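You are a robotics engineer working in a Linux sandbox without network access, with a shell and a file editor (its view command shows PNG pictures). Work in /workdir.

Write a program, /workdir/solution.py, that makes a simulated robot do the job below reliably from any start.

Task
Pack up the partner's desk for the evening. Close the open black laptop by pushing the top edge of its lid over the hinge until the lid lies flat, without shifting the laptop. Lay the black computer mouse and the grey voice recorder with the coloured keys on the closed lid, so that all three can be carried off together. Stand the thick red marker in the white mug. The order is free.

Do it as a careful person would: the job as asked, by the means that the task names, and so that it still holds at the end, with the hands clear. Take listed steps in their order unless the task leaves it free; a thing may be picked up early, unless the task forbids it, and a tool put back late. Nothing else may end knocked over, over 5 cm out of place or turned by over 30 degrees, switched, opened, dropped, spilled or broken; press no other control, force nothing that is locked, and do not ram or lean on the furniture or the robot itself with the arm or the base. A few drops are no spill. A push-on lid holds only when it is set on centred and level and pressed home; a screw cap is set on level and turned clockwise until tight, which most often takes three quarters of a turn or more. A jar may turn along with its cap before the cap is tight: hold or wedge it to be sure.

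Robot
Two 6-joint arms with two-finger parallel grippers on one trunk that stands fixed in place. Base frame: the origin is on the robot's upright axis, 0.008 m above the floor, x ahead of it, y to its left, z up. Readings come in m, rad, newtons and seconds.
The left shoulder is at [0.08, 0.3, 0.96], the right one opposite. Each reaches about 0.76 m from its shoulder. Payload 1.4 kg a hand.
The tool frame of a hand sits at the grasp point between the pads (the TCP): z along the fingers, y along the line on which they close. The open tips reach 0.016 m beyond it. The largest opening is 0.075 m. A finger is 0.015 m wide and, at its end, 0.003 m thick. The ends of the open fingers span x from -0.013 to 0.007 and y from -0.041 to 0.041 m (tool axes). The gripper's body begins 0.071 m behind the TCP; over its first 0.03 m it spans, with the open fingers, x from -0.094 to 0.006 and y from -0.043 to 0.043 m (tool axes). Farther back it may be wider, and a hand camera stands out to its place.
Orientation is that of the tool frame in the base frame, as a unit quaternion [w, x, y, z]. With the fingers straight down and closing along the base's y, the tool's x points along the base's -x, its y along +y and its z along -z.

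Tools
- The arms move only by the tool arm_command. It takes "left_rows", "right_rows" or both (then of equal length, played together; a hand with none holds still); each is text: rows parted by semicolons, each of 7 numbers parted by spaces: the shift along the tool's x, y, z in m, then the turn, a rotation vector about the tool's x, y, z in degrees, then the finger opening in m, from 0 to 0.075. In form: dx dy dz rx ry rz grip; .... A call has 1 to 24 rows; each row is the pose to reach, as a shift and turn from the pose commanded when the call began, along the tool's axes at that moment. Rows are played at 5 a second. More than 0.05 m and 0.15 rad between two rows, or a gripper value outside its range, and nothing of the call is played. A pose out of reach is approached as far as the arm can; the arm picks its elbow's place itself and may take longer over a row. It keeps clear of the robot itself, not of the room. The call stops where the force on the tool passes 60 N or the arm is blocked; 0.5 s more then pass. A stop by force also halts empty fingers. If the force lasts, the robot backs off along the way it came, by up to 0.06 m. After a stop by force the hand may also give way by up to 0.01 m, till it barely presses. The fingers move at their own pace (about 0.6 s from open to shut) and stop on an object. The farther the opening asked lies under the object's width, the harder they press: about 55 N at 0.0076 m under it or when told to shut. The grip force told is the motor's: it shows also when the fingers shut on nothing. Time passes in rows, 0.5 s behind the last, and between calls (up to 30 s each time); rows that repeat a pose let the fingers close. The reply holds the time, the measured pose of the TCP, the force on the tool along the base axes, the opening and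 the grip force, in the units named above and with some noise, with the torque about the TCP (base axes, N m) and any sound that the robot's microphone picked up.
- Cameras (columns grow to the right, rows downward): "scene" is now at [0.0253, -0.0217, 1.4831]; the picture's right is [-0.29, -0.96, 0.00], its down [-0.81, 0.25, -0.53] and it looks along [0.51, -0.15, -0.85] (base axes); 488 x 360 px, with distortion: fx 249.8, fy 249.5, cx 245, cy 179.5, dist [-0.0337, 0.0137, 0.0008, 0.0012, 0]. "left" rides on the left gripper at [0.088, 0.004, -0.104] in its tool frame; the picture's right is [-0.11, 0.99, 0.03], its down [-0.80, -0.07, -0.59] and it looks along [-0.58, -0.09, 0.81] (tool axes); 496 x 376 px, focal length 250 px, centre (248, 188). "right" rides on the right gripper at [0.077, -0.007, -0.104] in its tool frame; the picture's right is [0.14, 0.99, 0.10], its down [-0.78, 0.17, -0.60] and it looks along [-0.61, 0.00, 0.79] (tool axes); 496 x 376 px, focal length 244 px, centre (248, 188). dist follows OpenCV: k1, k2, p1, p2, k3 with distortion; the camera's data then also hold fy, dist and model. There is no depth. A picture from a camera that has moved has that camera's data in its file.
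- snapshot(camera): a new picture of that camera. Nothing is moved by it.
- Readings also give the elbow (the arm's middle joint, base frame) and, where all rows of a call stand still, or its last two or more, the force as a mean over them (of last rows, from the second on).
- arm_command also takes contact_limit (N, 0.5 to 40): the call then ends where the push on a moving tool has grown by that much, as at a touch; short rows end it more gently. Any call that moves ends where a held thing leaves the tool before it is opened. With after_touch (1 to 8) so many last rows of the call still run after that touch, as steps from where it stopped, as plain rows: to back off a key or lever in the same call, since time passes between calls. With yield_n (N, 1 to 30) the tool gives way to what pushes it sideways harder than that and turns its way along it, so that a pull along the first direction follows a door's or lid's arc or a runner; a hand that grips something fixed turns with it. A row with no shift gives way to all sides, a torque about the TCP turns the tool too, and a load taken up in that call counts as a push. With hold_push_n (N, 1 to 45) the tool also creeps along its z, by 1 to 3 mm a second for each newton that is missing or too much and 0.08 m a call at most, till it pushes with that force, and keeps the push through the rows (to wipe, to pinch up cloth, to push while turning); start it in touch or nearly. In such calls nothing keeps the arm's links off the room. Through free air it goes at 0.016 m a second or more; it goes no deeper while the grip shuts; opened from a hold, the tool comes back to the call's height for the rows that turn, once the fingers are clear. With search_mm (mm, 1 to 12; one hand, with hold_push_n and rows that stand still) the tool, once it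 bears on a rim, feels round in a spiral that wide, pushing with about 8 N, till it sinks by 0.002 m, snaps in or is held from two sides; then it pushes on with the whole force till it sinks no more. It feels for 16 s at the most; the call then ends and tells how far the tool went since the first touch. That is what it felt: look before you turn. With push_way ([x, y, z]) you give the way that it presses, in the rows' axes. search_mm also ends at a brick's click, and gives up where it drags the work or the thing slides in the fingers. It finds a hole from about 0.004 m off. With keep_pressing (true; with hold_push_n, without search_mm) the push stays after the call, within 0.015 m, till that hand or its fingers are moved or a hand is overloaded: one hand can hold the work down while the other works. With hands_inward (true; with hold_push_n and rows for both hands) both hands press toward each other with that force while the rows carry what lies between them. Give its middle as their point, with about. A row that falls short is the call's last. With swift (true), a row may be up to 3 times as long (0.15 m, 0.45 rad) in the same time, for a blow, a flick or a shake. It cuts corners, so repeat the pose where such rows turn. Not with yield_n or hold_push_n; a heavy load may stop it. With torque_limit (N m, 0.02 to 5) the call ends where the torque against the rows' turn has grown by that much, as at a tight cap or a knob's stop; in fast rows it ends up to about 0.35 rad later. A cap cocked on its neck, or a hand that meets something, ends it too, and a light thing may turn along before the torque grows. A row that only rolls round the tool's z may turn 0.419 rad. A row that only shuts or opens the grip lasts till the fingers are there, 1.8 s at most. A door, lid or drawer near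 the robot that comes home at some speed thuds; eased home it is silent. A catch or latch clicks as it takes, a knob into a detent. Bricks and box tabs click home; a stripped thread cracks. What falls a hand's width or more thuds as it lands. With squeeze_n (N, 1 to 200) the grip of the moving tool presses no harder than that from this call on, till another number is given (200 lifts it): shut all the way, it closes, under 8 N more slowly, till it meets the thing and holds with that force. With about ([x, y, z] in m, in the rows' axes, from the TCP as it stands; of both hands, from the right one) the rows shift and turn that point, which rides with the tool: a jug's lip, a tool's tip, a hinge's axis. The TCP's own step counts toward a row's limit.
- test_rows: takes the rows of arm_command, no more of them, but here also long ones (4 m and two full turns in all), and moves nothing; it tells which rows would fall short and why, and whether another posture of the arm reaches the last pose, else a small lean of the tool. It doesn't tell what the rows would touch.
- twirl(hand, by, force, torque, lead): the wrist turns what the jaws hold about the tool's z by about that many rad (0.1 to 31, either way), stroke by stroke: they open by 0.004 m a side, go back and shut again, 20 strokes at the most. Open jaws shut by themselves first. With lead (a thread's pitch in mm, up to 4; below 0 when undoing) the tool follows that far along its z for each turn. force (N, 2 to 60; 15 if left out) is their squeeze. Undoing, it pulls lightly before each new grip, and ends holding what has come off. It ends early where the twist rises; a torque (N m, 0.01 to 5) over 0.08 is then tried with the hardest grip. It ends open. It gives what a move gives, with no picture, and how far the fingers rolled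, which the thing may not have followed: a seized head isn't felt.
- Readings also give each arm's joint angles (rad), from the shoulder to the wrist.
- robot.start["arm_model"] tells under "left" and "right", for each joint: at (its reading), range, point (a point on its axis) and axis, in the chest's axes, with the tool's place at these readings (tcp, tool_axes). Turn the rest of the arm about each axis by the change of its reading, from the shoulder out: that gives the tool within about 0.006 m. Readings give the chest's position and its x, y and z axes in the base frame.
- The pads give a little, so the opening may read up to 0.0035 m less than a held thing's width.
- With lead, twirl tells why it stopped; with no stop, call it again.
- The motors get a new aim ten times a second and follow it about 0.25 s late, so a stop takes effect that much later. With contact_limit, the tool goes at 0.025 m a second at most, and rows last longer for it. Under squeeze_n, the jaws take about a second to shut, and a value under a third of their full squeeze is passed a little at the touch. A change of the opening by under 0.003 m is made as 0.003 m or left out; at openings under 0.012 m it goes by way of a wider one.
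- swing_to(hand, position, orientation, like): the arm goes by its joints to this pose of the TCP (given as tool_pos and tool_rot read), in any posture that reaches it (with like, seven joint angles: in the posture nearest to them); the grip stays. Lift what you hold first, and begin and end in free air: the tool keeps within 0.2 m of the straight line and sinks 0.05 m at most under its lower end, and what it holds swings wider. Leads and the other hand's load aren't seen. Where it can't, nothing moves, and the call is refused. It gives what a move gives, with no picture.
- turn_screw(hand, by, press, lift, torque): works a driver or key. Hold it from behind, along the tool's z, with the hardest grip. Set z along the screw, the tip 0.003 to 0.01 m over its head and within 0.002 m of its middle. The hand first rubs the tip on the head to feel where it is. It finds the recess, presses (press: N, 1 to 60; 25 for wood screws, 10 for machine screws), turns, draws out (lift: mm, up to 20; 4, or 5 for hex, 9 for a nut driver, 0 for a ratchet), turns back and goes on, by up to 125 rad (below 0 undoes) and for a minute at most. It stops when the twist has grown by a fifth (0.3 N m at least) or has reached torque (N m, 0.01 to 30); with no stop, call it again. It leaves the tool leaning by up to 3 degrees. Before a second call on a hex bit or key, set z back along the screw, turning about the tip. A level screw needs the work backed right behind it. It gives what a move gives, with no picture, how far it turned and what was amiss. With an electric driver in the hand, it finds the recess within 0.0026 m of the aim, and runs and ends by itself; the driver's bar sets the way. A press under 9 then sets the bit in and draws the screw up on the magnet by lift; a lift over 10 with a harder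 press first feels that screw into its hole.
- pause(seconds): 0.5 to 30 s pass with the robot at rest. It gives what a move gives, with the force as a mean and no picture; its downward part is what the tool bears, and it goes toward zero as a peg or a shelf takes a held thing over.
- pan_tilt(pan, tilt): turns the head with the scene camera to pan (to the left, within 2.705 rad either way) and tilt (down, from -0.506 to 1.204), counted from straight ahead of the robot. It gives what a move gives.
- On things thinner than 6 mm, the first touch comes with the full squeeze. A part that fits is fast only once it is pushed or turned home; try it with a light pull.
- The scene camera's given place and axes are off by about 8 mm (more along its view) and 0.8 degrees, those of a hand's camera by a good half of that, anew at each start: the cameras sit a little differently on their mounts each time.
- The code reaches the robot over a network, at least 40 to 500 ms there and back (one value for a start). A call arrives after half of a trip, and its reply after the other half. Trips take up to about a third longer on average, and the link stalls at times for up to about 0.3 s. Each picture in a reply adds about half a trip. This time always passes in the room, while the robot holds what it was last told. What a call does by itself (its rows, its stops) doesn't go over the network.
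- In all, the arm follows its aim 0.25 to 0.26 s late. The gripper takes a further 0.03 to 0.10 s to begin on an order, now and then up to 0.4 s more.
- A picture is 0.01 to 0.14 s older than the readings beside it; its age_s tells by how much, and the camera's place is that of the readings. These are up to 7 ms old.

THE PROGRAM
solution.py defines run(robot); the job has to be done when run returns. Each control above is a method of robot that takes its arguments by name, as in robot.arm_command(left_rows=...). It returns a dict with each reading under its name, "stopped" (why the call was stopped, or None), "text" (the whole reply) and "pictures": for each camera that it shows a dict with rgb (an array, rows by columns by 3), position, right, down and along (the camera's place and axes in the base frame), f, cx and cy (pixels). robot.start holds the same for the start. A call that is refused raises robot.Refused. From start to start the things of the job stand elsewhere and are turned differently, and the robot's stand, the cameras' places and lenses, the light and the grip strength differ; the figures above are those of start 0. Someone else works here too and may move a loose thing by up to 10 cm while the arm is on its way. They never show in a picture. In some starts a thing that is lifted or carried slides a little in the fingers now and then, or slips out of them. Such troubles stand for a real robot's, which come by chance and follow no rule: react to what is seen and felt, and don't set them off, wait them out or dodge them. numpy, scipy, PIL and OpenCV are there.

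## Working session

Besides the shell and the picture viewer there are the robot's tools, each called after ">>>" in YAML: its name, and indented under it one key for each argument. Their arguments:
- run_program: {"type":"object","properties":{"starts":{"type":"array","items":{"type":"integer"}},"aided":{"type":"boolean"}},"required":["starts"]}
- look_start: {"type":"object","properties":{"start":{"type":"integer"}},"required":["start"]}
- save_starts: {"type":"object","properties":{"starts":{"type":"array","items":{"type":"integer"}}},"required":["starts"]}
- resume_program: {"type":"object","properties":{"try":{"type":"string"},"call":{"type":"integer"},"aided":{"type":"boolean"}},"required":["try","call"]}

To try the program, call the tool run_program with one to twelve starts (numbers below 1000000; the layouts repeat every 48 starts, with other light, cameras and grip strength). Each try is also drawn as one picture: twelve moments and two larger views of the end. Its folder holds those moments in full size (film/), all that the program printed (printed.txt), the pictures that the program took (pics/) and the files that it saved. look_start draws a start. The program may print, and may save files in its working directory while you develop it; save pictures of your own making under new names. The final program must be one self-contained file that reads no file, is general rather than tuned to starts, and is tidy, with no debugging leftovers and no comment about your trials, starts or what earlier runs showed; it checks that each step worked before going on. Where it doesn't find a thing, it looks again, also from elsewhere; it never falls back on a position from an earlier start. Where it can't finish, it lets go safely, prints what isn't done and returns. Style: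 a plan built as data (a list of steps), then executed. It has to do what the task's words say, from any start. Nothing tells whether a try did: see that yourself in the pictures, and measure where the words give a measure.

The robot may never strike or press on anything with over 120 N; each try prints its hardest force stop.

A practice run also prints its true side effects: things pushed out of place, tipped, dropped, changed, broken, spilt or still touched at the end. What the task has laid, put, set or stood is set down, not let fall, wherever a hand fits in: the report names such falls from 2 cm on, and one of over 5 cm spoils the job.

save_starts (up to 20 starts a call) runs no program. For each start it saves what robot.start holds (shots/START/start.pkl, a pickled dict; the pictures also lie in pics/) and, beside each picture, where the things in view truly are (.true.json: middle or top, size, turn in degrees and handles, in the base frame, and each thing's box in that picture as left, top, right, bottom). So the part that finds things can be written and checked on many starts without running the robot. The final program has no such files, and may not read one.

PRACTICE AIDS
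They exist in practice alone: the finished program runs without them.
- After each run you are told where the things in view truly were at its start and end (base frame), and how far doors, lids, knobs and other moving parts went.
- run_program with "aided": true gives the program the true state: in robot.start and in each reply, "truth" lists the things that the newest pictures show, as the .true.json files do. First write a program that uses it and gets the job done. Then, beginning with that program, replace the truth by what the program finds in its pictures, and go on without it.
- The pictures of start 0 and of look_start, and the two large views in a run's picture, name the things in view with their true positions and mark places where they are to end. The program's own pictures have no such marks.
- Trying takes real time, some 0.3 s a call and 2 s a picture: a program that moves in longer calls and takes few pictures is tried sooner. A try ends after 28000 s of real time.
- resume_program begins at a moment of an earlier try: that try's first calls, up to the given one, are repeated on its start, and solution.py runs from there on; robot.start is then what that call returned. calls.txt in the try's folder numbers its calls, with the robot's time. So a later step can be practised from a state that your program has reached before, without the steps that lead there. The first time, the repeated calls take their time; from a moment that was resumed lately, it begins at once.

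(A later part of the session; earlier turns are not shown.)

View /tmp/b.png

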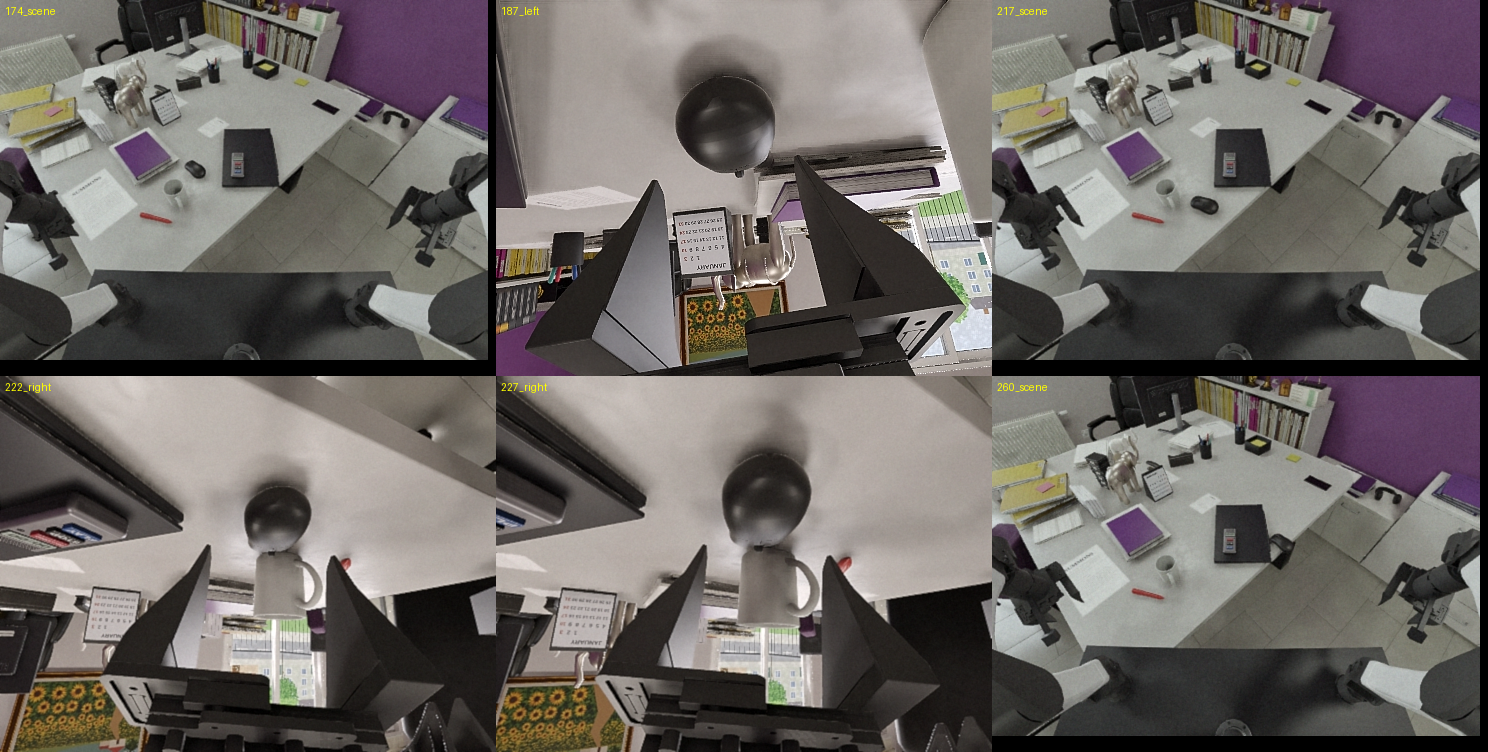

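>>> run_program:
  starts: [1013,1039]
  aided: true

```text
start 1013: the program ran to its end; ended at 610 s after 395 calls; force stops 0; side effects: partner laptop was pushed out of place; partner laptop hangs over the edge; picture: runs/055_start1013/film.png
truly, at the start (base frame, m): partner laptop lid middle [0.597, -0.277, 0.893], turned to 102.3 degrees (shut 0.0, open 105.0); computer mouse middle [0.67, 0.046, 0.771], turned 107.0 degrees; partner laptop middle [0.457, -0.231, 0.761], turned -108.0 degrees; voice recorder middle [0.478, 0.068, 0.765], turned 14.0 degrees; marker middle [0.557, 0.281, 0.763], turned 158.0 degrees; mug middle [0.667, 0.185, 0.801], turned -84.0 degrees; partner laptop print key middle [0.452, -0.387, 0.768], slid to -0.0 (shut 0.0, open 0.002); voice recorder record key middle [0.479, 0.065, 0.778], slid to -0.0 (shut 0.0, open 0.002); voice recorder stop key middle [0.484, 0.043, 0.778], slid to -0.0 (shut 0.0, open 0.002); voice recorder play key middle [0.49, 0.022, 0.778], slid to -0.0 (shut 0.0, open 0.002)
truly, at the end (base frame, m): partner laptop lid middle [0.4, -0.24, 0.775], turned to -0.0 degrees (shut 0.0, open 105.0); computer mouse middle [0.377, -0.287, 0.796], turned 30.0 degrees; partner laptop middle [0.401, -0.241, 0.761], turned -121.0 degrees; voice recorder middle [0.463, -0.159, 0.789], turned 58.0 degrees; marker middle [0.664, 0.206, 0.823], turned 142.0 degrees; mug middle [0.675, 0.183, 0.801], turned -84.0 degrees; voice recorder stop key middle [0.485, -0.173, 0.802], slid to -0.0 (shut 0.0, open 0.002); voice recorder play key middle [0.504, -0.185, 0.802], slid to -0.0 (shut 0.0, open 0.002)
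truly, parts that move: partner laptop lid turns from 0 (shut) to 105 (open) degrees: 102.3 at the start, -0 to 102.3 on the way, -0 at the end; partner laptop print key slides from 0 (shut) to 2 (open) mm: -0 at the start, -0 to -0 on the way, -0 at the end; voice recorder record key slides from 0 (shut) to 2 (open) mm: -0 at the start, -0 to -0 on the way, -0 at the end; voice recorder stop key slides from 0 (shut) to 2 (open) mm: -0 at the start, -0 to -0 on the way, -0 at the end; voice recorder play key slides from 0 (shut) to 2 (open) mm: -0 at the start, -0 to -0 on the way, -0 at the end
Setback: the fingers slipped off the lid
Not done: keep the laptop from shifting

start 1039: the program ran to its end; ended at 571 s after 377 calls; force stops 0; side effects: partner mouse on the floor; picture: runs/055_start1039/film.png
truly, at the start (base frame, m): partner laptop lid middle [0.71, -0.181, 0.893], turned to 100.6 degrees (shut 0.0, open 105.0); computer mouse middle [0.618, 0.207, 0.773], turned -44.0 degrees; partner laptop middle [0.707, -0.037, 0.761], turned -179.0 degrees; voice recorder middle [0.423, 0.105, 0.764], turned -37.0 degrees; marker middle [0.377, 0.328, 0.762], turned 76.0 degrees; mug middle [0.45, 0.247, 0.801], turned -153.0 degrees; voice recorder record key middle [0.42, 0.102, 0.777], slid to -0.0 (shut 0.0, open 0.002); voice recorder stop key middle [0.407, 0.084, 0.777], slid to -0.0 (shut 0.0, open 0.002); voice recorder play key middle [0.394, 0.067, 0.777], slid to -0.0 (shut 0.0, open 0.002); partner laptop print key middle [0.559, -0.084, 0.768], slid to -0.0 (shut 0.0, open 0.002); summons sheet middle [0.461, 0.604, 0.754], its own corners [[0.284, 0.561, 0.754], [0.441, 0.423, 0.754], [0.637, 0.646, 0.754], [0.48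, 0.784, 0.754]], 100% lying open; court diary middle [0.693, 0.462, 0.793], turned -48.0 degrees; paper stack middle [0.719, 0.479, 0.767], turned -48.0 degrees
truly, at the end (base frame, m): partner laptop lid middle [0.707, -0.036, 0.775], turned to -0.0 degrees (shut 0.0, open 105.0); computer mouse middle [0.611, -1.05, 0.023], turned -71.0 degrees; partner laptop middle [0.707, -0.037, 0.761], turned -179.0 degrees; voice recorder middle [0.628, 0.011, 0.789], turned -91.0 degrees; marker middle [0.464, 0.258, 0.829], turned -79.0 degrees; mug middle [0.457, 0.248, 0.801], turned -152.0 degrees; summons sheet middle [0.461, 0.604, 0.754], its own corners [[0.284, 0.561, 0.754], [0.441, 0.423, 0.754], [0.637, 0.646, 0.754], [0.48, 0.784, 0.754]], 100% lying open
truly, parts that move: partner laptop lid turns from 0 (shut) to 105 (open) degrees: 100.6 at the start, -0 to 100.6 on the way, -0 at the end; voice recorder record key slides from 0 (shut) to 2 (open) mm: -0 at the start, -0 to -0 on the way, -0 at the end; voice recorder stop key slides from 0 (shut) to 2 (open) mm: -0 at the start, -0 to -0 on the way, -0 at the end; voice recorder play key slides from 0 (shut) to 2 (open) mm: -0 at the start, -0 to -0 on the way, -0 at the end; partner laptop print key slides from 0 (shut) to 2 (open) mm: -0 at the start, -0 to -0 on the way, -0 at the end
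Setback: the right arm did not get to where it was sent
Setback: the mouse is not to be seen
Setback: the mouse is not to be seen
Setback: the mouse is no longer where it was seen
Setback: the fingers did not close on the sides of the mouse
Setback: the mouse is no longer where it was seen
Setback: the mouse is no longer where it was seen
Setback: the mouse is no longer where it was seen
Not done: lay the mouse on the lid
```

```bash
cd /workdir/runs/055_start1039 && grep -v -e "cand" -e "   lid" -e "held" -e "red in" -e snap debug.txt | sed -n '/STEP lay the mouse/,$p' | head -62 | cut -c1-230
```

```text
  # STEP lay the mouse on the lid
  # transfer cost 4.1931 pick 0.6251 best pick 0.6251
  # grasp left tilt 38 lean 0 [0.456  0.092  0.7502]
  # inspect mouse [0.38] [-7.1 10.8  5.1] -6.8 mou(-10,-7,2|-8)
  # inspect mouse [0.35] [-7.3  8.9  5.9] -4.6 mou(-10,-9,3|-6)
  # inspect mouse [0.34] [-8.7  7.3  5.2] -10.2 mou(-12,-11,2|-11)
  #    sink [ 5.6 -1.1 44.4] 13
  #    sink [ 4.9 -1.2 32.8] 0
  #    sink [ 1.6  0.  20.5] 0
  #    sink [ 1.2 -0.1 10.4] 0
  #    sink [ 1.1 -0.1  5.3] 0
  #    sink [0.1 0.1 0.8] 0
  #    sink [ 0.4 -0.2 -3. ] 0
  #    sink [ 0.4  0.  -3.3] 5
  #    sink [ 0.6  0.  -3.7] 9
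  # down -0.0037
  # grip 0.0635 [-0.1  0.7 -3.9]
  #    sink [ 0.7 -0.7 11. ] 0
  #    sink [ 0.2 -1.1  6.6] 0
  #    sink [1.3 0.1 5.3] 4
  #    sink [2.  0.6 4.9] 8
  #    sink [2.6 0.4 3.9] 12
  # set down 0.0039 0.0634
  # survey L(-2,-21,-3|-1 a0.0/-0.0) rec(-3,-15,-4|-1) mug(-4,-13,-3|3) mar(-3,-7,-3|0) mou(-2,-15,-3|2)
  # STEP lay the mouse on the lid
  # transfer cost 0.8839 pick 0.5288 best pick 0.0
  # grasp right tilt 38 lean 0 [ 0.6306 -0.1086  0.7742]
  # inspect mouse [0.37] [ 0.  26.9 22. ] -1.7 mou(-2,12,19|1)
  # inspect mouse [0.35] [-0.2 25.4 23.2] -1.1 mou(-3,10,20|1)
  # inspect mouse [0.33] [ 0.  25.9 22. ] -0.6 mou(-2,11,19|2)
  #    sink [ 0.1  0.2 34.6] 0
  #    sink [ 0.4  0.7 24.5] 0
  #    sink [ 0.8  1.4 11.5] 0
  #    sink [-1.1 -0.4  5.2] 0
  #    sink [-1.5 -0.9 -1.2] 0
  #    sink [-1.1 -0.6 -5.3] 0
  #    sink [-0.1 -0.2 -5.7] 5
  #    sink [-0.3  0.2 -5.9] 9
  # down -0.0059
  # grip 0.0622 [ 1.9  2.2 -5. ]
  #    sink [ 2.1 -0.2 16.2] 0
  #    sink [ 6.5  1.8 17. ] 7
  #    sink [ 9.2  3.1 16.3] 13
  #    sink [12.2  4.4 16.5] 20
  #    sink [14.5  5.5 16.5] 26
  #    sink [15.9  6.  16.4] 33
  # set down 0.0164 0.0618
  # call 209 ["right hand out of reach, approached as far as the arm can: row 1 (row 1: the arm can't take that pose from this posture; short by 0.0 m and 0.087 rad)"]
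Setback: the right arm did not get to where it was sent
  # survey L(-2,-21,-3|-1 a0.0/-0.0) rec(-3,-17,-4|1) mug(-4,-13,-3|3) mar(-3,-7,-3|0) mou(-4,-20,4|4)
  # STEP lay the mouse on the lid
  # drag cost -1.0188 3.2901 pitch 63 shift [-49. -49.] twist -57 True
  # grasp right tilt 27 lean 1 [ 0.5982 -0.2671  0.7502]
  # inspect mouse [0.39] [12.3 27.4 19. ] 1.2 mou(8,8,23|5)
  # inspect mouse [0.35] [ 4.7  1.3 12.2] -1.8 mou(13,9,16|2)
  # inspect mouse [0.33] [ 7.8 -2.  13.8] -2.2 mou(16,6,18|1)
  #    sink [-1.2 -1.4 17.8] 8
  #    sink [-1.1 -1.   5.8] 0
  #    sink [0.1 0.2 5.4] 5
  #    sink [2.9 0.8 2.3] 0
  #    sink [1.7 1.1 1.4] 4
  #    sink [4.1 1.5 0.6] 8
```

```bash
cd /workdir/runs/055_start1013 && grep -e survey -e "# plan" -e miss -e Setback debug.txt | head -18 | cut -c1-70; awk '/# plan/{n++} n==3' debug.txt | grep -v cand | head -30 | cut -c1-100
```

```text
  # survey L(16,-14,-4|-0 a103.2/102.3) rec(17,-9,-4|-0) mug(22,-7,-4|
  # survey L(3,-3,0|0 a100.9/102.3) rec(4,-1,0|-1) mug(2,-1,0|54) mar(
  # plan right 0.075 0.9476 [33.12 40.85  0.55]
  # miss 0.0066
  # survey L(4,-3,0|0 a73.0/74.2) rec(4,-1,0|-1) mug(2,-1,0|54) mar(-5
  # plan right 0.0 0.5134 [21.53 37.01  0.55]
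  # miss 0.0017
  # survey L(1,-3,0|-0 a35.3/35.1) rec(4,0,0|-1) mug(2,-1,0|54) mar(-2
  # plan right 0.0 0.1971 None
  # miss -0.0027
Setback: the fingers slipped off the lid
  # survey L(2,-2,0|0 a16.5/18.7) rec(4,-1,0|-1) mug(2,-1,0|64) mar(-2
  # plan right 0.0 0.187 None
  # miss 0.0067
  # survey L(2,-4,0|-0 a0.0/-0.0) rec(4,0,0|-1) mug(2,-1,0|64) mar(1,-
  # survey L(2,-4,0|-0 a0.0/-0.0) rec(4,1,0|-9) mug(2,-1,0|64) mar(1,-
  # survey L(2,-4,0|-0 a0.0/-0.0) rec(5,-1,0|1) mug(2,-1,0|64) mar(1,-
  # survey L(2,-4,0|-0 a0.0/-0.0) rec(3,-1,0|-5) mug(2,-1,0|64) mar(0,
  # plan right 0.0 0.1971 None
  # miss -0.0027
  #    lid 35 [5. 2.] [-1. -0. -2.] 1 35.0
  #    lid 35 [5. 3.] [-2. -0. -6.] 2 35.0
  #    lid 35 [6. 3.] [-3. -0. -9.] 3 35.0
  #    lid 35 [6. 3.] [ -4.   0. -13.] 4 34.9
  #    lid 35 [6. 3.] [ -5.   0. -17.] 5 34.9
  #    lid 34 [7. 3.] [ -6.  -0. -19.] 6 34.8
  #    lid 32 [8. 3.] [ -6.   0. -20.] 0 33.2
  #    lid 29 [8. 3.] [ -5.   0. -19.] 0 30.5
  #    lid 26 [7. 3.] [ -4.   0. -18.] 0 26.2
  #    lid 22 [6. 3.] [ -2.   0. -19.] 0 22.6
  #    lid 18 [7. 3.] [ -1.   0. -19.] 0 18.8
  #    lid 12 [19.  5.] [ -4.   0. -15.] 0 18.8
Setback: the fingers slipped off the lid
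  #    snap 197 scene
  #    red in mug 0.0
  # survey L(2,-2,0|0 a16.5/18.7) rec(4,-1,0|-1) mug(2,-1,0|64) mar(-2,0,0|-0) mou(4,-2,0|-3)
  # STEP shut the laptop
```

```bash
cd /workdir/dev; wc -l parts/*; cat parts/50_planning.py
```

```text
  147 parts/10_geometry.py
  222 parts/20_arm.py
  161 parts/30_world.py
  385 parts/40_vision.py
  576 parts/50_planning.py
  444 parts/60_steps.py
 1935 total


# ---------------------------------------------------------------- planning

OPENINGS = {"mouse": OPEN, "recorder": OPEN, "marker": 0.05}
TIP_GAP = 0.003
RELAY_COST = 2.5
OVER_MUG = (SIZES["mug"][2] + 0.025) * UP
# Where the laptop's base may be held, forward and sideways from its middle: on the palm rest, or else by its sides.
HOLD_SPOTS = [((0.055, 0.075), (-0.135, -0.08, 0.08, 0.135)), ((0.0, 0.015, 0.03, 0.045), (-0.16, 0.16))]


@dataclass
class Grasp:
    """The tool's pose in the axes of a thing, which are counted from one of its ends; and where the thing is to go.

    The thing is lifted unless the grasp drags it, and is between the fingers unless they press on its top.
    """

    arm: Arm
    end: int
    pos: np.ndarray
    rot: np.ndarray
    foot: np.ndarray = None
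    yaw: float = None
    drags: bool = False
    on_top: bool = False

    def tool(self, foot, axes):
        return foot + axes @ self.pos, axes @ self.rot

    def on(self, thing):
        return self.tool(thing.foot, frame(thing.yaw + self.end * np.pi))

    def load(self, thing):
        """Points of the held thing in the tool's axes."""
        return (thing.underside() - self.pos) @ self.rot


def hover_height(thing):
    return thing.size[2] + 0.02


def holds(thing, tilts, leans, shifts):
    """Ways to take a thing across its width: tool positions and axes in the thing's frame, and their costs."""
    tilt, lean, shift = grid(np.radians(tilts), np.radians(leans), shifts).T
    rot = Rotation.from_euler("YX", np.column_stack([-tilt, lean])).as_matrix() @ FINGERS_DOWN
    tips = carry(finger_points(thing.size[1], FINGER[:2]), np.zeros((len(rot), 3)), rot)
    pos = rot[..., 2] * (TIP_GAP - tips[..., 2].min(axis=1) - thing.size[2] / 2)[:, None] / rot[:, 2:, 2]
    pos += np.outer(shift, [1.0, 0.0, 0.0]) + thing.size * UP / 2
    spare = OPENINGS[thing.name] - thing.size[1] - 2 * np.abs(lean) * thing.size[2]
    return pos, rot, (tilt / 0.9) ** 2 + (lean / 0.14) ** 2 + np.where((spare < 0) & (lean != 0), np.inf, 0.0)


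def pose_cost(arm, pos, rot, opening, solids, floor, lift):
    """The cost of tool poses that are come down to from lift above; infinite where that cannot be done."""
    angles, cost = arm.strain(pos, rot)
    cost = np.maximum(cost, arm.strain(pos + lift * UP, rot)[1])
    able = np.isfinite(cost)
    points, radii = arm.spheres(angles[able], opening)
    above = (points[..., 2] - radii)[:, len(finger_points(opening, FINGER[:2])):].min(axis=1) - floor
    cost[able] += 4 * shortfall(clearance(points, radii, solids), 0.002, 0.025) + 2 * shortfall(above, 0.006, 0.02)
    return cost


def hold_costs(arm, thing, ways, feet, yaws, solids):
    """The cost of each way to hold the thing (last axis) where it lies at each of the feet and yaws."""
    pos, rot, _ = ways
    axes = frame(yaws)
    return pose_cost(arm, carry(pos, feet, axes), axes[:, None] @ rot, OPENINGS[thing.name], solids,
                     feet[:, 2].max(initial=0.0), hover_height(thing))


def pick_costs(world, arm, thing, ways):
    """The cost of each way to take the thing, from either end; it is higher for ways like those that have failed."""
    yaws = thing.yaw + np.array([0.0, np.pi])
    costs = hold_costs(arm, thing, ways, np.array([thing.foot] * 2), yaws, world.obstacles(thing)) + ways[2]
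    for direction in world.vain_directions(thing):
        costs += 3 * ramp(direction @ frame(yaws) @ ways[1][..., 2].T, np.cos(30 * DEG), np.cos(10 * DEG))
    return costs


def is_handy(world, arms, thing):
    """Whether the thing is so easy to take where it lies that drawing it elsewhere would gain nothing."""
    ways = holds(thing, [-15, 0, 15], [0], [0.0])
    return min(pick_costs(world, arm, thing, ways).min() for arm in arms) < 1


def berths(world, thing, spots, turns, on_lid):
    """Feet and yaws at which the thing would lie free, with their costs; the second half is the first, reversed."""
    index, yaws = grid(range(len(spots)), world.laptop.yaw + np.arange(turns) * np.pi / turns).T
    feet = spots[index.astype(int)]
    outline = carry(thing.underside(), feet, frame(yaws))
    solids = world.solids(thing.name, *(["laptop"] if on_lid else []))
    cost = 2 * shortfall(clearance(outline + 0.01 * UP, 0.0, solids), 0.015, 0.045)
    if on_lid:
        cost += 4 * shortfall(world.laptop.margin(outline).min(axis=1), 0.012, 0.05)
    free = np.isfinite(cost)
    return np.tile(feet[free], (2, 1)), np.concatenate([yaws[free], yaws[free] + np.pi]), np.tile(cost[free], 2)


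def lid_spots(world):
    local = grid(np.linspace(-0.075, 0.075, 7), np.linspace(-0.125, 0.125, 11), [Laptop.SHUT_HEIGHT])
    return carry(local, world.laptop.foot, frame(world.laptop.yaw))


def lid_costs(world, arms, thing, ways):
    """Berths on the lid, and the cost of laying the thing there: by arm, berth and way to hold it."""
    feet, yaws, cost = berths(world, thing, lid_spots(world), 12, True)
    solids = world.solids(thing.name, "laptop")
    return feet, yaws, np.array([hold_costs(arm, thing, ways, feet, yaws, solids) + cost[:, None] for arm in arms])


def crowding(world, arms, thing, feet, yaws, follower):
    """For each berth of the thing, the cost of the best berth that it leaves to the thing that follows."""
    ways = holds(follower, [0, 20, 40], [0], [0.0])
    other_feet, other_yaws, costs = lid_costs(world, arms, follower, ways)
    costs = (costs + ways[2]).min(axis=(0, 2)).reshape(2, -1).min(axis=0)
    span = replace(follower, size=follower.size + [0.0, 0.02, 0.0]).underside()
    outlines = carry(span, other_feet, frame(other_yaws))[:len(costs)] + 0.01 * UP
    gaps = [clearance(outlines, 0.0, replace(thing, foot=foot, yaw=yaw).solids()) for foot, yaw in zip(feet, yaws)]
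    return np.minimum((costs + 2 * shortfall(np.array(gaps), 0.02, 0.045)).min(axis=1), 10.0)


def plan_transfer(world, arms, thing):
    """The grasp for the next move of a thing toward the lid, where it leaves room for the one to follow; or None.

    Where no single grasp serves at both ends, the thing is first laid down on a bare patch of the desk.
    """
    follower = next((other for name, other in world.things.items()
                     if name in {"mouse", "recorder"} - {thing.name} and not world.is_raised(other)), None)
    ways = holds(thing, np.arange(-30, 50, 7.5), [-12, -6, 0, 6, 12], [0.0])
    picks = np.array([pick_costs(world, arm, thing, ways) for arm in arms])
    useful = picks.min(axis=(0, 1)) < picks.min() + 2 * RELAY_COST
    if not useful.any():
        return None
    ways, picks = tuple(part[useful] for part in ways), picks[..., useful]
    feet, yaws, costs = lid_costs(world, arms, thing, ways)
    if follower and len(feet):
        costs += crowding(world, arms, thing, feet, yaws, follower)[:, None]
    if (costs + picks.min(axis=1)[:, None]).min(initial=np.inf) > picks.min() + RELAY_COST:
        later = holds(thing, [0, 20, 40], [0], [0.0])
        lid_feet, lid_yaws, ends = lid_costs(world, arms, thing, later)
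        if follower and len(lid_feet):
            ends += crowding(world, arms, thing, lid_feet, lid_yaws, follower)[:, None]
        ends = ends.min(axis=1, initial=np.inf) + later[2]
        stops, stop_yaws, stop_cost = berths(world, thing, world.bare, 6, False)
        solids = world.solids(thing.name)
        onward = np.array([hold_costs(arm, thing, later, stops, stop_yaws, solids) for arm in arms]) + ends[:, None]
        stop_cost += np.tile(onward.min(axis=(0, 2)).reshape(2, -1).min(axis=0), 2)
        stop_cost += RELAY_COST + np.linalg.norm(stops - thing.foot, axis=1)
        best = np.argsort(stop_cost)[:200]
        stops, stop_yaws, stop_cost = stops[best], stop_yaws[best], stop_cost[best]
        relays = np.array([hold_costs(arm, thing, ways, stops, stop_yaws, solids) for arm in arms])
        feet, yaws = np.concatenate([feet, stops]), np.concatenate([yaws, stop_yaws])
        costs = np.concatenate([costs, relays + stop_cost[:, None]], axis=1)
    costs = costs + picks.min(axis=1)[:, None]
    if not np.isfinite(costs).any():
        return None
    hand, berth, way = np.unravel_index(costs.argmin(), costs.shape)
    end = picks[hand, :, way].argmin()
    DEBUG('transfer cost', costs.min(), 'pick', picks[hand, end, way], 'best pick', picks.min())
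    return Grasp(arms[hand], end, ways[0][way], ways[1][way], feet[berth], yaws[berth])


def top_touches(arm, thing, shift):
    """Tool poses with the shut fingertips on a thing, just past its crest or clear of its keys; and their costs."""
    axes = frame(thing.yaw)
    share = [0.22, 0.0, 1.0] if thing.name == "recorder" else UP - [0.14, 0.08, 0.0] * unit(shift @ axes)
    spot = thing.foot + axes @ (thing.size * share)
    pitch, side, roll = grid(np.radians(np.arange(10, 91, 2.5)), [-0.4, 0.0, 0.4], np.linspace(-1.6, 1.6, 9)).T
    rot = aimed(arm, spot, pitch, side, roll)
    return spot - rot @ TIP, rot, 6 * ~tips_grip(UP, rot, 1) - pitch + side ** 2 + 0.05 * roll ** 2


def end_nips(thing):
    """Tool poses in which a flat hand has one end of a thing between its fingers, askew if need be; and their costs."""
    yaw, twist, tilt, short = grid(thing.yaw + np.array([0.0, np.pi]), np.radians(np.arange(-40, 41, 5)),
                                   np.radians(np.arange(30, 61, 2.5)), [0.0, 0.01, 0.02]).T
    rot = Rotation.from_euler("ZY", np.column_stack([yaw + twist, -tilt])).as_matrix() @ FINGERS_DOWN
    spots = thing.foot + thing.size * UP / 2 - short[:, None] * heading(yaw)
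    return spots - rot @ TIP, rot, (twist / 0.3) ** 2 + (short / 0.02) ** 2


def plan_drag(world, arms, thing, on_top):
    """How a hand draws a thing along to where it is better grasped, by its top or else by its end; or None."""
    far, way = grid([0.03, 0.05, 0.07, 0.1, 0.13, 0.16], np.radians(np.arange(0, 360, 15))).T
    shifts, solids, axes = far[:, None] * heading(way), world.obstacles(thing), frame(thing.yaw)
    feet = thing.foot + shifts
    gaps = clearance(thing.outline() + np.linspace(0, shifts, 9)[..., None, :], 0.0, solids)
    ways = holds(thing, [-15, 0, 15, 30, 42], [-6, 0, 6], [0.0])
    later = np.min([hold_costs(arm, thing, ways, feet, np.full(len(feet), thing.yaw + end), solids) + ways[2]
                    for arm in arms for end in (0.0, np.pi)], axis=(0, 2))
    reach = np.min([np.linalg.norm(feet - arm.kin.base, axis=1) for arm in arms], axis=0)
    costs = np.minimum(later, 8.0) + 8 * far + 16 * np.maximum(reach - 0.55, 0)
    costs += 4 * shortfall(gaps[1:].min(axis=0), min(gaps[0, 0], 0.004) - 0.001, 0.025)
    if not world.is_raised(thing):
        costs += 20 * (np.linalg.norm(feet[:, None] - world.bare, axis=-1).min(axis=1, initial=1.0) > 0.03)
    for shift in shifts[np.argsort(costs)[:min(np.isfinite(costs).sum(), 20)]]:
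        options = []
        for arm in arms:
            pos, rot, cost = top_touches(arm, thing, shift) if on_top else end_nips(thing)
            opening = 0.0 if on_top else OPEN
            cost += np.max([pose_cost(arm, pos + share * shift, rot, opening, solids, thing.foot[2], 0.03)
                            for share in (0.0, 0.5, 1.0)], axis=0)
            options.append((cost.min(), arm, pos[cost.argmin()], rot[cost.argmin()]))
        cost, arm, pos, rot = min(options, key=lambda option: option[0])
        if np.isfinite(cost):
            DEBUG('drag cost', cost, costs.min(), 'pitch', round(np.arcsin(-rot[2, 2]) / DEG), 'shift', np.round(shift[:2] * 1000), 'twist', round(np.arcsin((axes.T @ rot)[0, 1]) / DEG), on_top)
            return Grasp(arm, 0, (pos - thing.foot) @ axes, axes.T @ rot, thing.foot + shift, drags=True, on_top=on_top)
    return None


def vantage(world, grasp, thing, lift):
    """The way up from a grasp, slanting back along the fingers if there is room, so that the camera sees the thing."""
    pos, rot = grasp.on(thing)
    back = -rot[:, 2] * (1 - UP) / max(-rot[2, 2], 0.6)
    spots = pos + lift * (UP + np.outer([1.0, 0.5, 0.0], back))
    costs = pose_cost(grasp.arm, spots, np.array([rot] * 3), OPEN, world.obstacles(thing), thing.foot[2], 0.0)
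    return spots[np.argmin(np.minimum(costs + [0.0, 1.0, 3.0], [30.0, 29.0, 28.0]))] - pos


def in_sight(points, radii, head, spots):
    """How far spheres stay from hiding the spots from the head, measured on the spots' level."""
    stretch = (spots[..., None, 2] - head[2]) / (points[..., 2] - head[2])
    aside = np.linalg.norm(head + (points - head) * stretch[..., None] - spots[..., None, :], axis=-1)
    return (aside - radii * stretch).min(axis=-1)


def plan_touch(world, arm, head):
    """A pose with the shut fingertips on bare desk near the laptop, in plain view of the head's camera; or None."""
    spots = world.bare[clearance(world.bare[:, None], 0.0, world.solids()) > 0.07]
    index, pitch, roll = grid(range(len(spots)), np.radians([66, 78, 90]), [-1.6, -0.8, 0.0, 0.8, 1.6]).reshape(-1, 3).T
    spots = spots[index.astype(int)]
    rot = aimed(arm, spots, pitch, 0.0, roll)
    costs = pose_cost(arm, spots - rot @ TIP, rot, 0.0, [], world.desk, 0.06)
    spots, rot, costs = (part[costs < 1] for part in (spots, rot, costs))
    points, radii = arm.spheres(arm.kin.solve(spots - rot @ TIP, rot)[0], 0.0)
    costs += 3 * shortfall(clearance(points, radii, world.solids()), 0.05, 0.09)
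    fingers = len(finger_points(0.0))
    costs += 4 * shortfall(in_sight(points[:, fingers:], radii[fingers:], head, spots), 0.025, 0.075)
    costs += 3 * np.linalg.norm(spots - world.laptop.foot, axis=1)
    if not np.isfinite(costs).any():
        return None
    best = costs.argmin()
    DEBUG('touch cost', arm.side, costs[best], spots[best][:2], 'pitch', round(np.arcsin(-rot[best][2, 2]) / DEG))
    return spots[best] - rot[best] @ TIP, rot[best]


def plan_lookout(world, arm, target):
    """A raised posture from which the hand's camera sees the target beyond its fingertips."""
    yaw = np.arctan2(*(target - arm.kin.base)[1::-1])
    postures = grid(yaw + np.linspace(-0.6, 0.6, 7), np.linspace(-1.9, -0.7, 7), np.linspace(0.7, 2.1, 8),
                    [1.0, 1.35], [-0.4, 0.0, 0.4], [-1.4, 0.0, 1.4])
    pos, rot = arm.kin.pose(postures)
    rays = ((target - pos)[:, None] @ rot)[:, 0] - arm.lens
    points, radii = arm.spheres(postures, 0.0)
    gaps = np.minimum(clearance(points, radii, world.solids()), pos[:, 2] - world.desk - 0.1)
    costs = arm.strain(pos, rot)[1] + shortfall(gaps, 0.05, 0.1) + np.abs(np.linalg.norm(rays, axis=1) - 0.42)
    return postures[np.argmin(costs + np.linalg.norm(unit(rays) - unit([-0.5, 0.0, 1.0]), axis=1))]


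def standing_poses(mug, marker):
    """Frames of a marker that stands in the mug with its front end up, and their costs."""
    yaw, lean = grid(np.radians(np.arange(0, 360, 10)), np.radians([0, 8, 16])).T
    axes = frame(yaw) @ Rotation.from_euler("Y", lean[:, None] - np.pi / 2).as_matrix()
< truncated lines 275-318 >
...ise, tuck in sorted(grid(rises, [0.0, 0.1, 0.2]), key=sum):
        detours = (np.outer(np.maximum(ends[:, 2].min() + rise - ends[:, 2], 0), UP)
                   - np.maximum(reaches - max(reaches.max() - tuck, 0.3), 0)[:, None] * heading(postures[:, 0]))
        up, down = (arm.within_reach(np.linspace(pos, pos + detour, 2 + int(np.linalg.norm(detour) / 0.03)), rot)
                    for pos, rot, detour in zip(ends, rots, detours))
        pos, rot = arm.kin.pose(np.linspace(up[-1], down[-1], 3 + int(np.abs(up[-1] - down[-1]).max() / 0.07)))
        pos[:, 2] = np.linspace(pos[0, 2], pos[-1, 2], len(pos))
        path = np.vstack([up[:-1], arm.within_reach(pos, rot), down[-2::-1]])
        pos, rot = arm.kin.pose(path)
        points, radii = arm.spheres(path, arm.width)
        points = np.concatenate([points, carry(load, pos, rot)], axis=1) - DROOP * UP
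        radii = np.r_[radii, np.full(len(load), -0.008)]
        gap = np.minimum(clearance(points, radii, solids), (points[..., 2] - radii).min(axis=1) - world.desk)
        way = np.r_[0.0, np.cumsum(np.linalg.norm(np.diff(pos, axis=0), axis=1))]
        wanted = np.minimum(0.035, np.minimum(gap[0] + 0.15 * way, gap[-1] + 0.15 * (way[-1] - way)) - 0.008)
        excess = (gap - wanted).min()
        if excess >= 0:
            return path
        if excess > best_excess + 0.002 and gap.min() >= min(0.005, gap[0], gap[-1]) - 0.002:
            best, best_excess = path, excess
    if best is None:
        raise Setback(f"no clear way for the {arm.side} arm")
    return best


def way_out(world, arm):
    """The level shift of the hand after which it can rise most freely."""
    pos, rot = arm.kin.pose(arm.aim)
    far, way = grid([0.0, 0.03, 0.06, 0.1, 0.15], np.radians(np.arange(0, 360, 15))).T
    shifts = far[:, None] * heading(way)
    level = pos + np.linspace(shifts / 4, shifts, 4)
    path = np.concatenate([level, np.linspace(level[-1], level[-1] + 0.18 * UP, 7)])
    gaps = np.minimum(clearance(*arm.spheres(arm.within_reach(path, rot), arm.width), world.solids()), 0.04)
    able = (far == 0) | (arm.kin.solve(level[-1], rot)[1] > 0)
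    return shifts[np.where(able, gaps.min(axis=0) + gaps[4:].min(axis=0) - 0.1 * far, -1.0).argmax()]


def aimed(arm, target, pitch, side, roll):
    """Tool axes for the given wrist angles, with the arm turned so that the fingertips meet the target."""
    angles = np.stack(np.broadcast_arrays(0.0, 0.0, 0.0, pitch, side, roll), axis=-1)
    rot = arm.kin.pose(angles)[1]
    offset = target - arm.kin.base
    aside = (rot @ (TIP - arm.kin.wrist_in_tool))[..., 1] / np.hypot(offset[..., 0], offset[..., 1])
    return frame(np.arctan2(offset[..., 1], offset[..., 0]) - np.arcsin(np.clip(aside, -1, 1))) @ rot


def tips_grip(free, rot, caution):
    """Whether shut fingertips grip a surface: end on or on their side they do, on their smooth bevel they skid."""
    x, y, z = np.moveaxis(np.abs(free[..., None, :] @ rot)[..., 0, :], -1, 0)
    return (z > 0.83 + 0.04 * caution) | ((y > 0.78 + 0.04 * caution) & (x < 0.3))


def cramp(arm, postures, forces):
    """A cost for pushes whose aim, which lies beyond the touch, comes so near the trunk that it is cut short."""
    aims = postures + (arm.kin.levers(postures)[0] @ forces[..., None])[..., 0] / STIFFNESS
    return 4 * shortfall(clearance(*arm.spheres(aims, 0.0), [TRUNK]), -0.1, 0.03)


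def lid_contact(laptop, angle, edge, rot, caution, opening):
    """Where the shut fingers, or the one of the open fingers that is behind the lid, bear at a point of its top edge.

    Fingers that reach over the edge bear on it with their side, the others with their tips just inside it.
    Gives the tool's position, the direction in which it comes free, and the angle between the fingers and the lid.
    """
    radial, along, back = laptop.lid_axes(angle).T
    edge = edge + back * laptop.LID / 2
    free = unit(np.cross(along, rot[..., 2]))
    onward = np.cross(free, along)
    slant = np.arctan2(dot(free, radial), dot(free, back))
    overlap = np.interp(slant, [0.0, 0.6], [0.034 - 0.007 * caution, 0.048 + 0.003 * caution])[:, None]
    sections = interp1d(FINGER[:, 0], FINGER, axis=0)(np.linspace(FINGER[0, 0], FINGER[4, 0], 12))
    shape, mirror = finger_points(opening, sections), np.ones((len(rot), 1, 3))
    if opening:
        overlap = np.minimum(overlap, opening / np.tan(np.clip(slant, 0.1, 1.1))[:, None] + 0.006 * caution)
        shape[:, 1] = np.maximum(shape[:, 1], opening / 2)
        mirror[:, 0, 1] = np.sign(dot(rot[..., 1], free))
    points = carry(shape, -rot @ TIP, rot * mirror)
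    depths = np.where(dot(points, onward[:, None]) > -overlap, dot(points, free[:, None]), 1.0)
    bearing = depths.min(axis=1)[:, None] * free - overlap * onward
    lowest_tip = dot(points[:, :4], back).min(axis=1)
    over = lowest_tip > dot(bearing, back)
    taper = (depths[:, :4].min(axis=1) - depths.min(axis=1)) / overlap[:, 0]
    slant = over * np.maximum(slant + taper, 0)
    with_side = edge - bearing - 0.012 * np.sin(slant)[:, None] ** 2 * free
    with_tip = edge - overlap * radial - lowest_tip[:, None] * back
    return np.where(over[:, None], with_side, with_tip) - rot @ TIP, np.where(over[:, None], free, back), slant


@dataclass
class BaseHold:
    """An arm's posture with its fingertips on the laptop's base, and the lid's angle at which it must leave."""

    cost: float
    arm: Arm
    posture: np.ndarray
    until: float
    force: float
    lever: float
    grip: float


@dataclass
class LidPush:
    """An arm's postures above the lid's top edge, behind it and along its arc, with the push's lean to the hinge."""

    cost: float
    arm: Arm
    above: np.ndarray
    behind: np.ndarray
    arc: np.ndarray
    path: np.ndarray
    leans: np.ndarray
    hold: BaseHold
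    opening: float


def hinge_capacity(laptop, angle, leans, most, held=0.0, lever=0.0, grip=0.0):
    """The stiffest hinge (N at the edge) that pushes of at most so much turn before the laptop slides or tips."""
    weight, friction = 11.0, 0.33
    ahead, down = np.sin(angle - leans), np.cos(angle - leans)
    height, behind = laptop.HINGE[2] + laptop.LENGTH * np.sin(angle), laptop.LENGTH * (1 - np.cos(angle))
    sliding = (np.abs(ahead) - friction * down) / (friction * (weight + held) + grip * held)
    tipping = (ahead * height - down * behind) / (weight * 0.15 + held * lever)
    worst = (np.maximum(sliding, 0) ** 4 + np.maximum(tipping, 0) ** 4 + most ** -4.0) ** 0.25
    return np.maximum(np.cos(leans), 0) / worst


def plan_base_hold(world, arm, forwards, place, caution):
    """How an arm holds the laptop down between its keys and its front, leaning away from the lid; or None."""
    laptop = world.laptop
    forward, pitch, side, roll = grid(forwards, np.radians(np.arange(15, 91, 3)), np.linspace(-0.8, 0.8, 9),
                                      np.linspace(-1.6, 1.6, 9)).T
    spots = carry(np.outer(forward, [1, 0, 0]) + [0.0, place, laptop.BASE], laptop.foot, frame(laptop.yaw))
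    rot = aimed(arm, spots, pitch, side, roll)
    costs = pose_cost(arm, spots - rot @ TIP, rot, 0.0, world.solids("laptop"), world.desk + laptop.BASE, 0.03)
    costs += 0.1 * side ** 2 + 0.03 * roll ** 2 + 15 * forward + 5 * abs(place)
    spots, rot, forward, costs = (part[np.isfinite(costs)] for part in (spots, rot, forward, costs))
    if not len(costs):
        return None
    pos = spots - rot @ TIP
    postures = arm.within_reach(np.array([pos, pos + 0.015 * UP]), rot)
    grip = np.where(tips_grip(UP, rot, caution), 0.55, 0.0)
    ways = -UP - np.outer(grip, heading(laptop.yaw))
    force = 0.92 * arm.most_force(postures[0], ways[:, None])[:, 0]
    costs += cramp(arm, postures[0], 20 * ways)
    points, radii = arm.spheres(postures, 0.0)
    costs += (15 / force) ** 2
    overhead = Solid(laptop.foot + frame(laptop.yaw) @ [0.03, place, 0.35], np.eye(3), 0.15 * UP)
    costs += shortfall(clearance(points[0], radii, [overhead]), -0.05, 0.16) * 3
    until, free = np.full(len(pos), np.inf), np.ones(len(pos), bool)
    for angle in np.arange(laptop.angle - 12 * DEG, 36 * DEG, -4 * DEG):
        free &= clearance(points, radii, replace(laptop, angle=angle).solids()[1:]).min(axis=0) > 0.022
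        until[free] = angle
    capacity = np.minimum(hinge_capacity(laptop, laptop.angle, 50 * DEG, 40.0, force, laptop.DEPTH / 2 - forward, grip),
                          hinge_capacity(laptop, np.minimum(until, 2.0), 24 * DEG, 40.0))
    costs += 2 * until + 3 * (24 / (capacity + 6)) ** 3 - grip
    best = costs.argmin()
    if np.isfinite(costs[best]):
        return BaseHold(costs[best], arm, postures[0, best], until[best], force[best],
                        laptop.DEPTH / 2 - forward[best], grip[best])
    return None


def cheapest_path(states, costs):
    """Of the states at each stage, those that make the cheapest smooth path, and its cost."""
    total, trail = costs[0], []
    for before, after, cost in zip(states, states[1:], costs[1:]):
        steps = total[:, None] + 4 * ((before[:, None] - after) ** 2).sum(axis=-1)
        trail.append(steps.argmin(axis=0))
        total = steps.min(axis=0) + cost
    picks = [total.argmin()]
    for choices in trail[::-1]:
        picks.insert(0, choices[picks[0]])
    return picks, total.min() / len(costs)


def looseness(angle, hold):
    """From 0 to 1, how much it is left to the pushing hand to keep the laptop in place by bearing on the lid's edge."""
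    return ramp(angle, 48 * DEG, 70 * DEG) * (hold is None)


def plan_lid_push(world, arm, place, hold, caution, opening=0.0):
    """The best way to push the lid shut at a place along its top edge, or None.

    Open fingers straddle the edge and so reach farther round it; they only bring the lid well over its hinge.
    """
    laptop, stages = world.laptop, []
    wrists = grid(np.radians(np.arange(99, 2, -3.0)), np.linspace(-0.8, 0.8, 9), np.linspace(-1.6, 1.6, 9))
    fingers = len(finger_points(0.0, FINGER[:4]))
    end = max(hold.until if hold else 0.0, laptop.angle - 32 * DEG if opening else 0.0)
    berth = 0.015 if opening else 0.035
    arc = np.linspace(laptop.angle, end, 2 + int((laptop.angle - end) / (7 * DEG)))
    for angle in arc:
        radial, along, back = laptop.lid_axes(angle).T
        edge = laptop.hinge + laptop.LENGTH * radial + place * along
        rot = aimed(arm, edge, *wrists.T)
        pos, free, slant = lid_contact(laptop, angle, edge, rot, caution, opening)
        postures, cost = arm.strain(pos, rot)
        if not stages:
            cost = np.maximum(cost, arm.strain(pos + berth * free, rot)[1])
        if opening:
            tips = carry(grid([0.0], [-opening / 2, opening / 2], TIP[2:]), pos, rot)
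            cost += shortfall(dot(edge - tips, back).max(axis=1), -0.018 - 0.006 * caution, 0.02)
            cost += 3 * shortfall(np.abs(dot(rot[..., 1], free)), 0.9, 1.0)
        cost += 10 * shortfall(np.linalg.norm(np.cross(along, rot[..., 2]), axis=-1), 0.6, 0.9)
        able = np.isfinite(cost)
        if not able.any():
            return None
        postures, rot, free, slant = postures[able], rot[able], free[able], slant[able]
        cost = 0.2 * cost[able] + wrists[able] ** 2 @ [0.0, 0.05, 0.02]
        points, radii = arm.spheres(postures, opening)
        gap = np.minimum(clearance(points, radii, world.solids("laptop")),
                         clearance(points[:, fingers:], radii[fingers:], replace(laptop, angle=angle).solids()) + 0.02)
        held = (hold.force, hold.lever, hold.grip) if hold else ()
        if hold:
            others, other_radii = hold.arm.spheres(hold.posture, 0.0)
            apart = np.linalg.norm(points[:, radii > 0.01, None] - others[other_radii > 0.01], axis=-1)
            gap = np.minimum(gap, apart.min(axis=(1, 2)) - 0.14 - 0.008 * caution)
        loose = looseness(angle, hold)
        grip = np.where(slant > 0, 36 - 8 * max(caution, 1.5 * loose), 24 * tips_grip(free, rot, caution)) * DEG
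        leans = slant[:, None] + np.outer(grip, np.linspace(-1, 1, 7))
        ways = -np.cos(leans)[..., None] * back - np.sin(leans)[..., None] * radial
        capacity = hinge_capacity(laptop, angle, leans, arm.most_force(postures, ways), *held)
        cost += 3 * shortfall(gap, -0.02, 0.04) + (24 / (capacity.max(axis=1) + 6)) ** 3
        cost += 6 * loose * (1 - dot(rot[..., 1], along) ** 2) + 0.8 * len(arc) * ramp(slant, 50 * DEG, 90 * DEG) ** 2
        chosen = np.arange(len(leans)), capacity.argmax(axis=1)
        cost += cramp(arm, postures, 20 * ways[chosen]) + 0.15 * (grip < 10 * DEG)
        leans = np.maximum(leans[chosen], 0.0)
        best = np.argsort(cost)[:400]
        stages.append([part[best] for part in (wrists[able], cost, postures, free, leans)])
    states, costs, *parts = zip(*stages)
    picks, cost = cheapest_path(states, costs)
    if not np.isfinite(cost):
        return None
    path, frees, leans = (np.array([stage[pick] for stage, pick in zip(part, picks)]) for part in parts)
    pos, rot = arm.kin.pose(path[0])
    behind = pos + berth * frees[0]
    top = laptop.hinge[2] + laptop.LENGTH * np.sin(laptop.angle)
    outward = unit(laptop.lid_axes(laptop.angle)[:, 0] - rot[:, 2]) if opening else UP
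    lowest = carry(finger_points(opening, FINGER[:1]), behind, rot)[:, 2].min()
    above = behind + outward * max(top + 0.036 - lowest, 0.01) / outward[2]
    fine = np.linspace(laptop.angle, end, 8 * len(arc) - 7)
    path = interp1d(arc, path, axis=0)(fine)
    leans = np.minimum(interp1d(arc, leans)(fine), interp1d(arc, ndimage.minimum_filter1d(leans, 3) + 10 * DEG)(fine))
    leans = np.minimum(leans, (58 + 9 * looseness(fine, hold)) * DEG)
    return LidPush(cost, arm, *arm.within_reach(np.array([above, behind]), rot), fine, path, leans, hold, opening)


def plan_shutting(world, arms, caution):
    """The push that shuts the lid; where the other hand gets there, it holds the base in line with the push.

    The greater the caution, the less the push relies on friction.
    """
    laptop, pushes = world.laptop, []
    for forwards, places in HOLD_SPOTS:
        for (arm, other), place in itertools.product((arms, arms[::-1]), places):
            hold = plan_base_hold(world, other, forwards, place, caution)
            leans_away = laptop.angle > 88 * DEG and dot(heading(laptop.yaw), unit(arm.kin.base - laptop.foot)) > 0.5
            pushes += [plan_lid_push(world, arm, np.clip(place, -0.135, 0.135), hold, caution, opening)
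                       for opening in ([0.0, OPEN] if leans_away else [0.0]) if hold]
        if any(pushes):
            break
    else:
        pushes = [plan_lid_push(world, arm, place, None, caution) for arm in arms for place in (-0.13, 0.0, 0.13)]
    if not any(pushes):
        raise Setback("the lid's top edge is out of reach")
    return min(filter(None, pushes), key=lambda push: push.cost + (0.1 * push.hold.cost if push.hold else 0.0))
```

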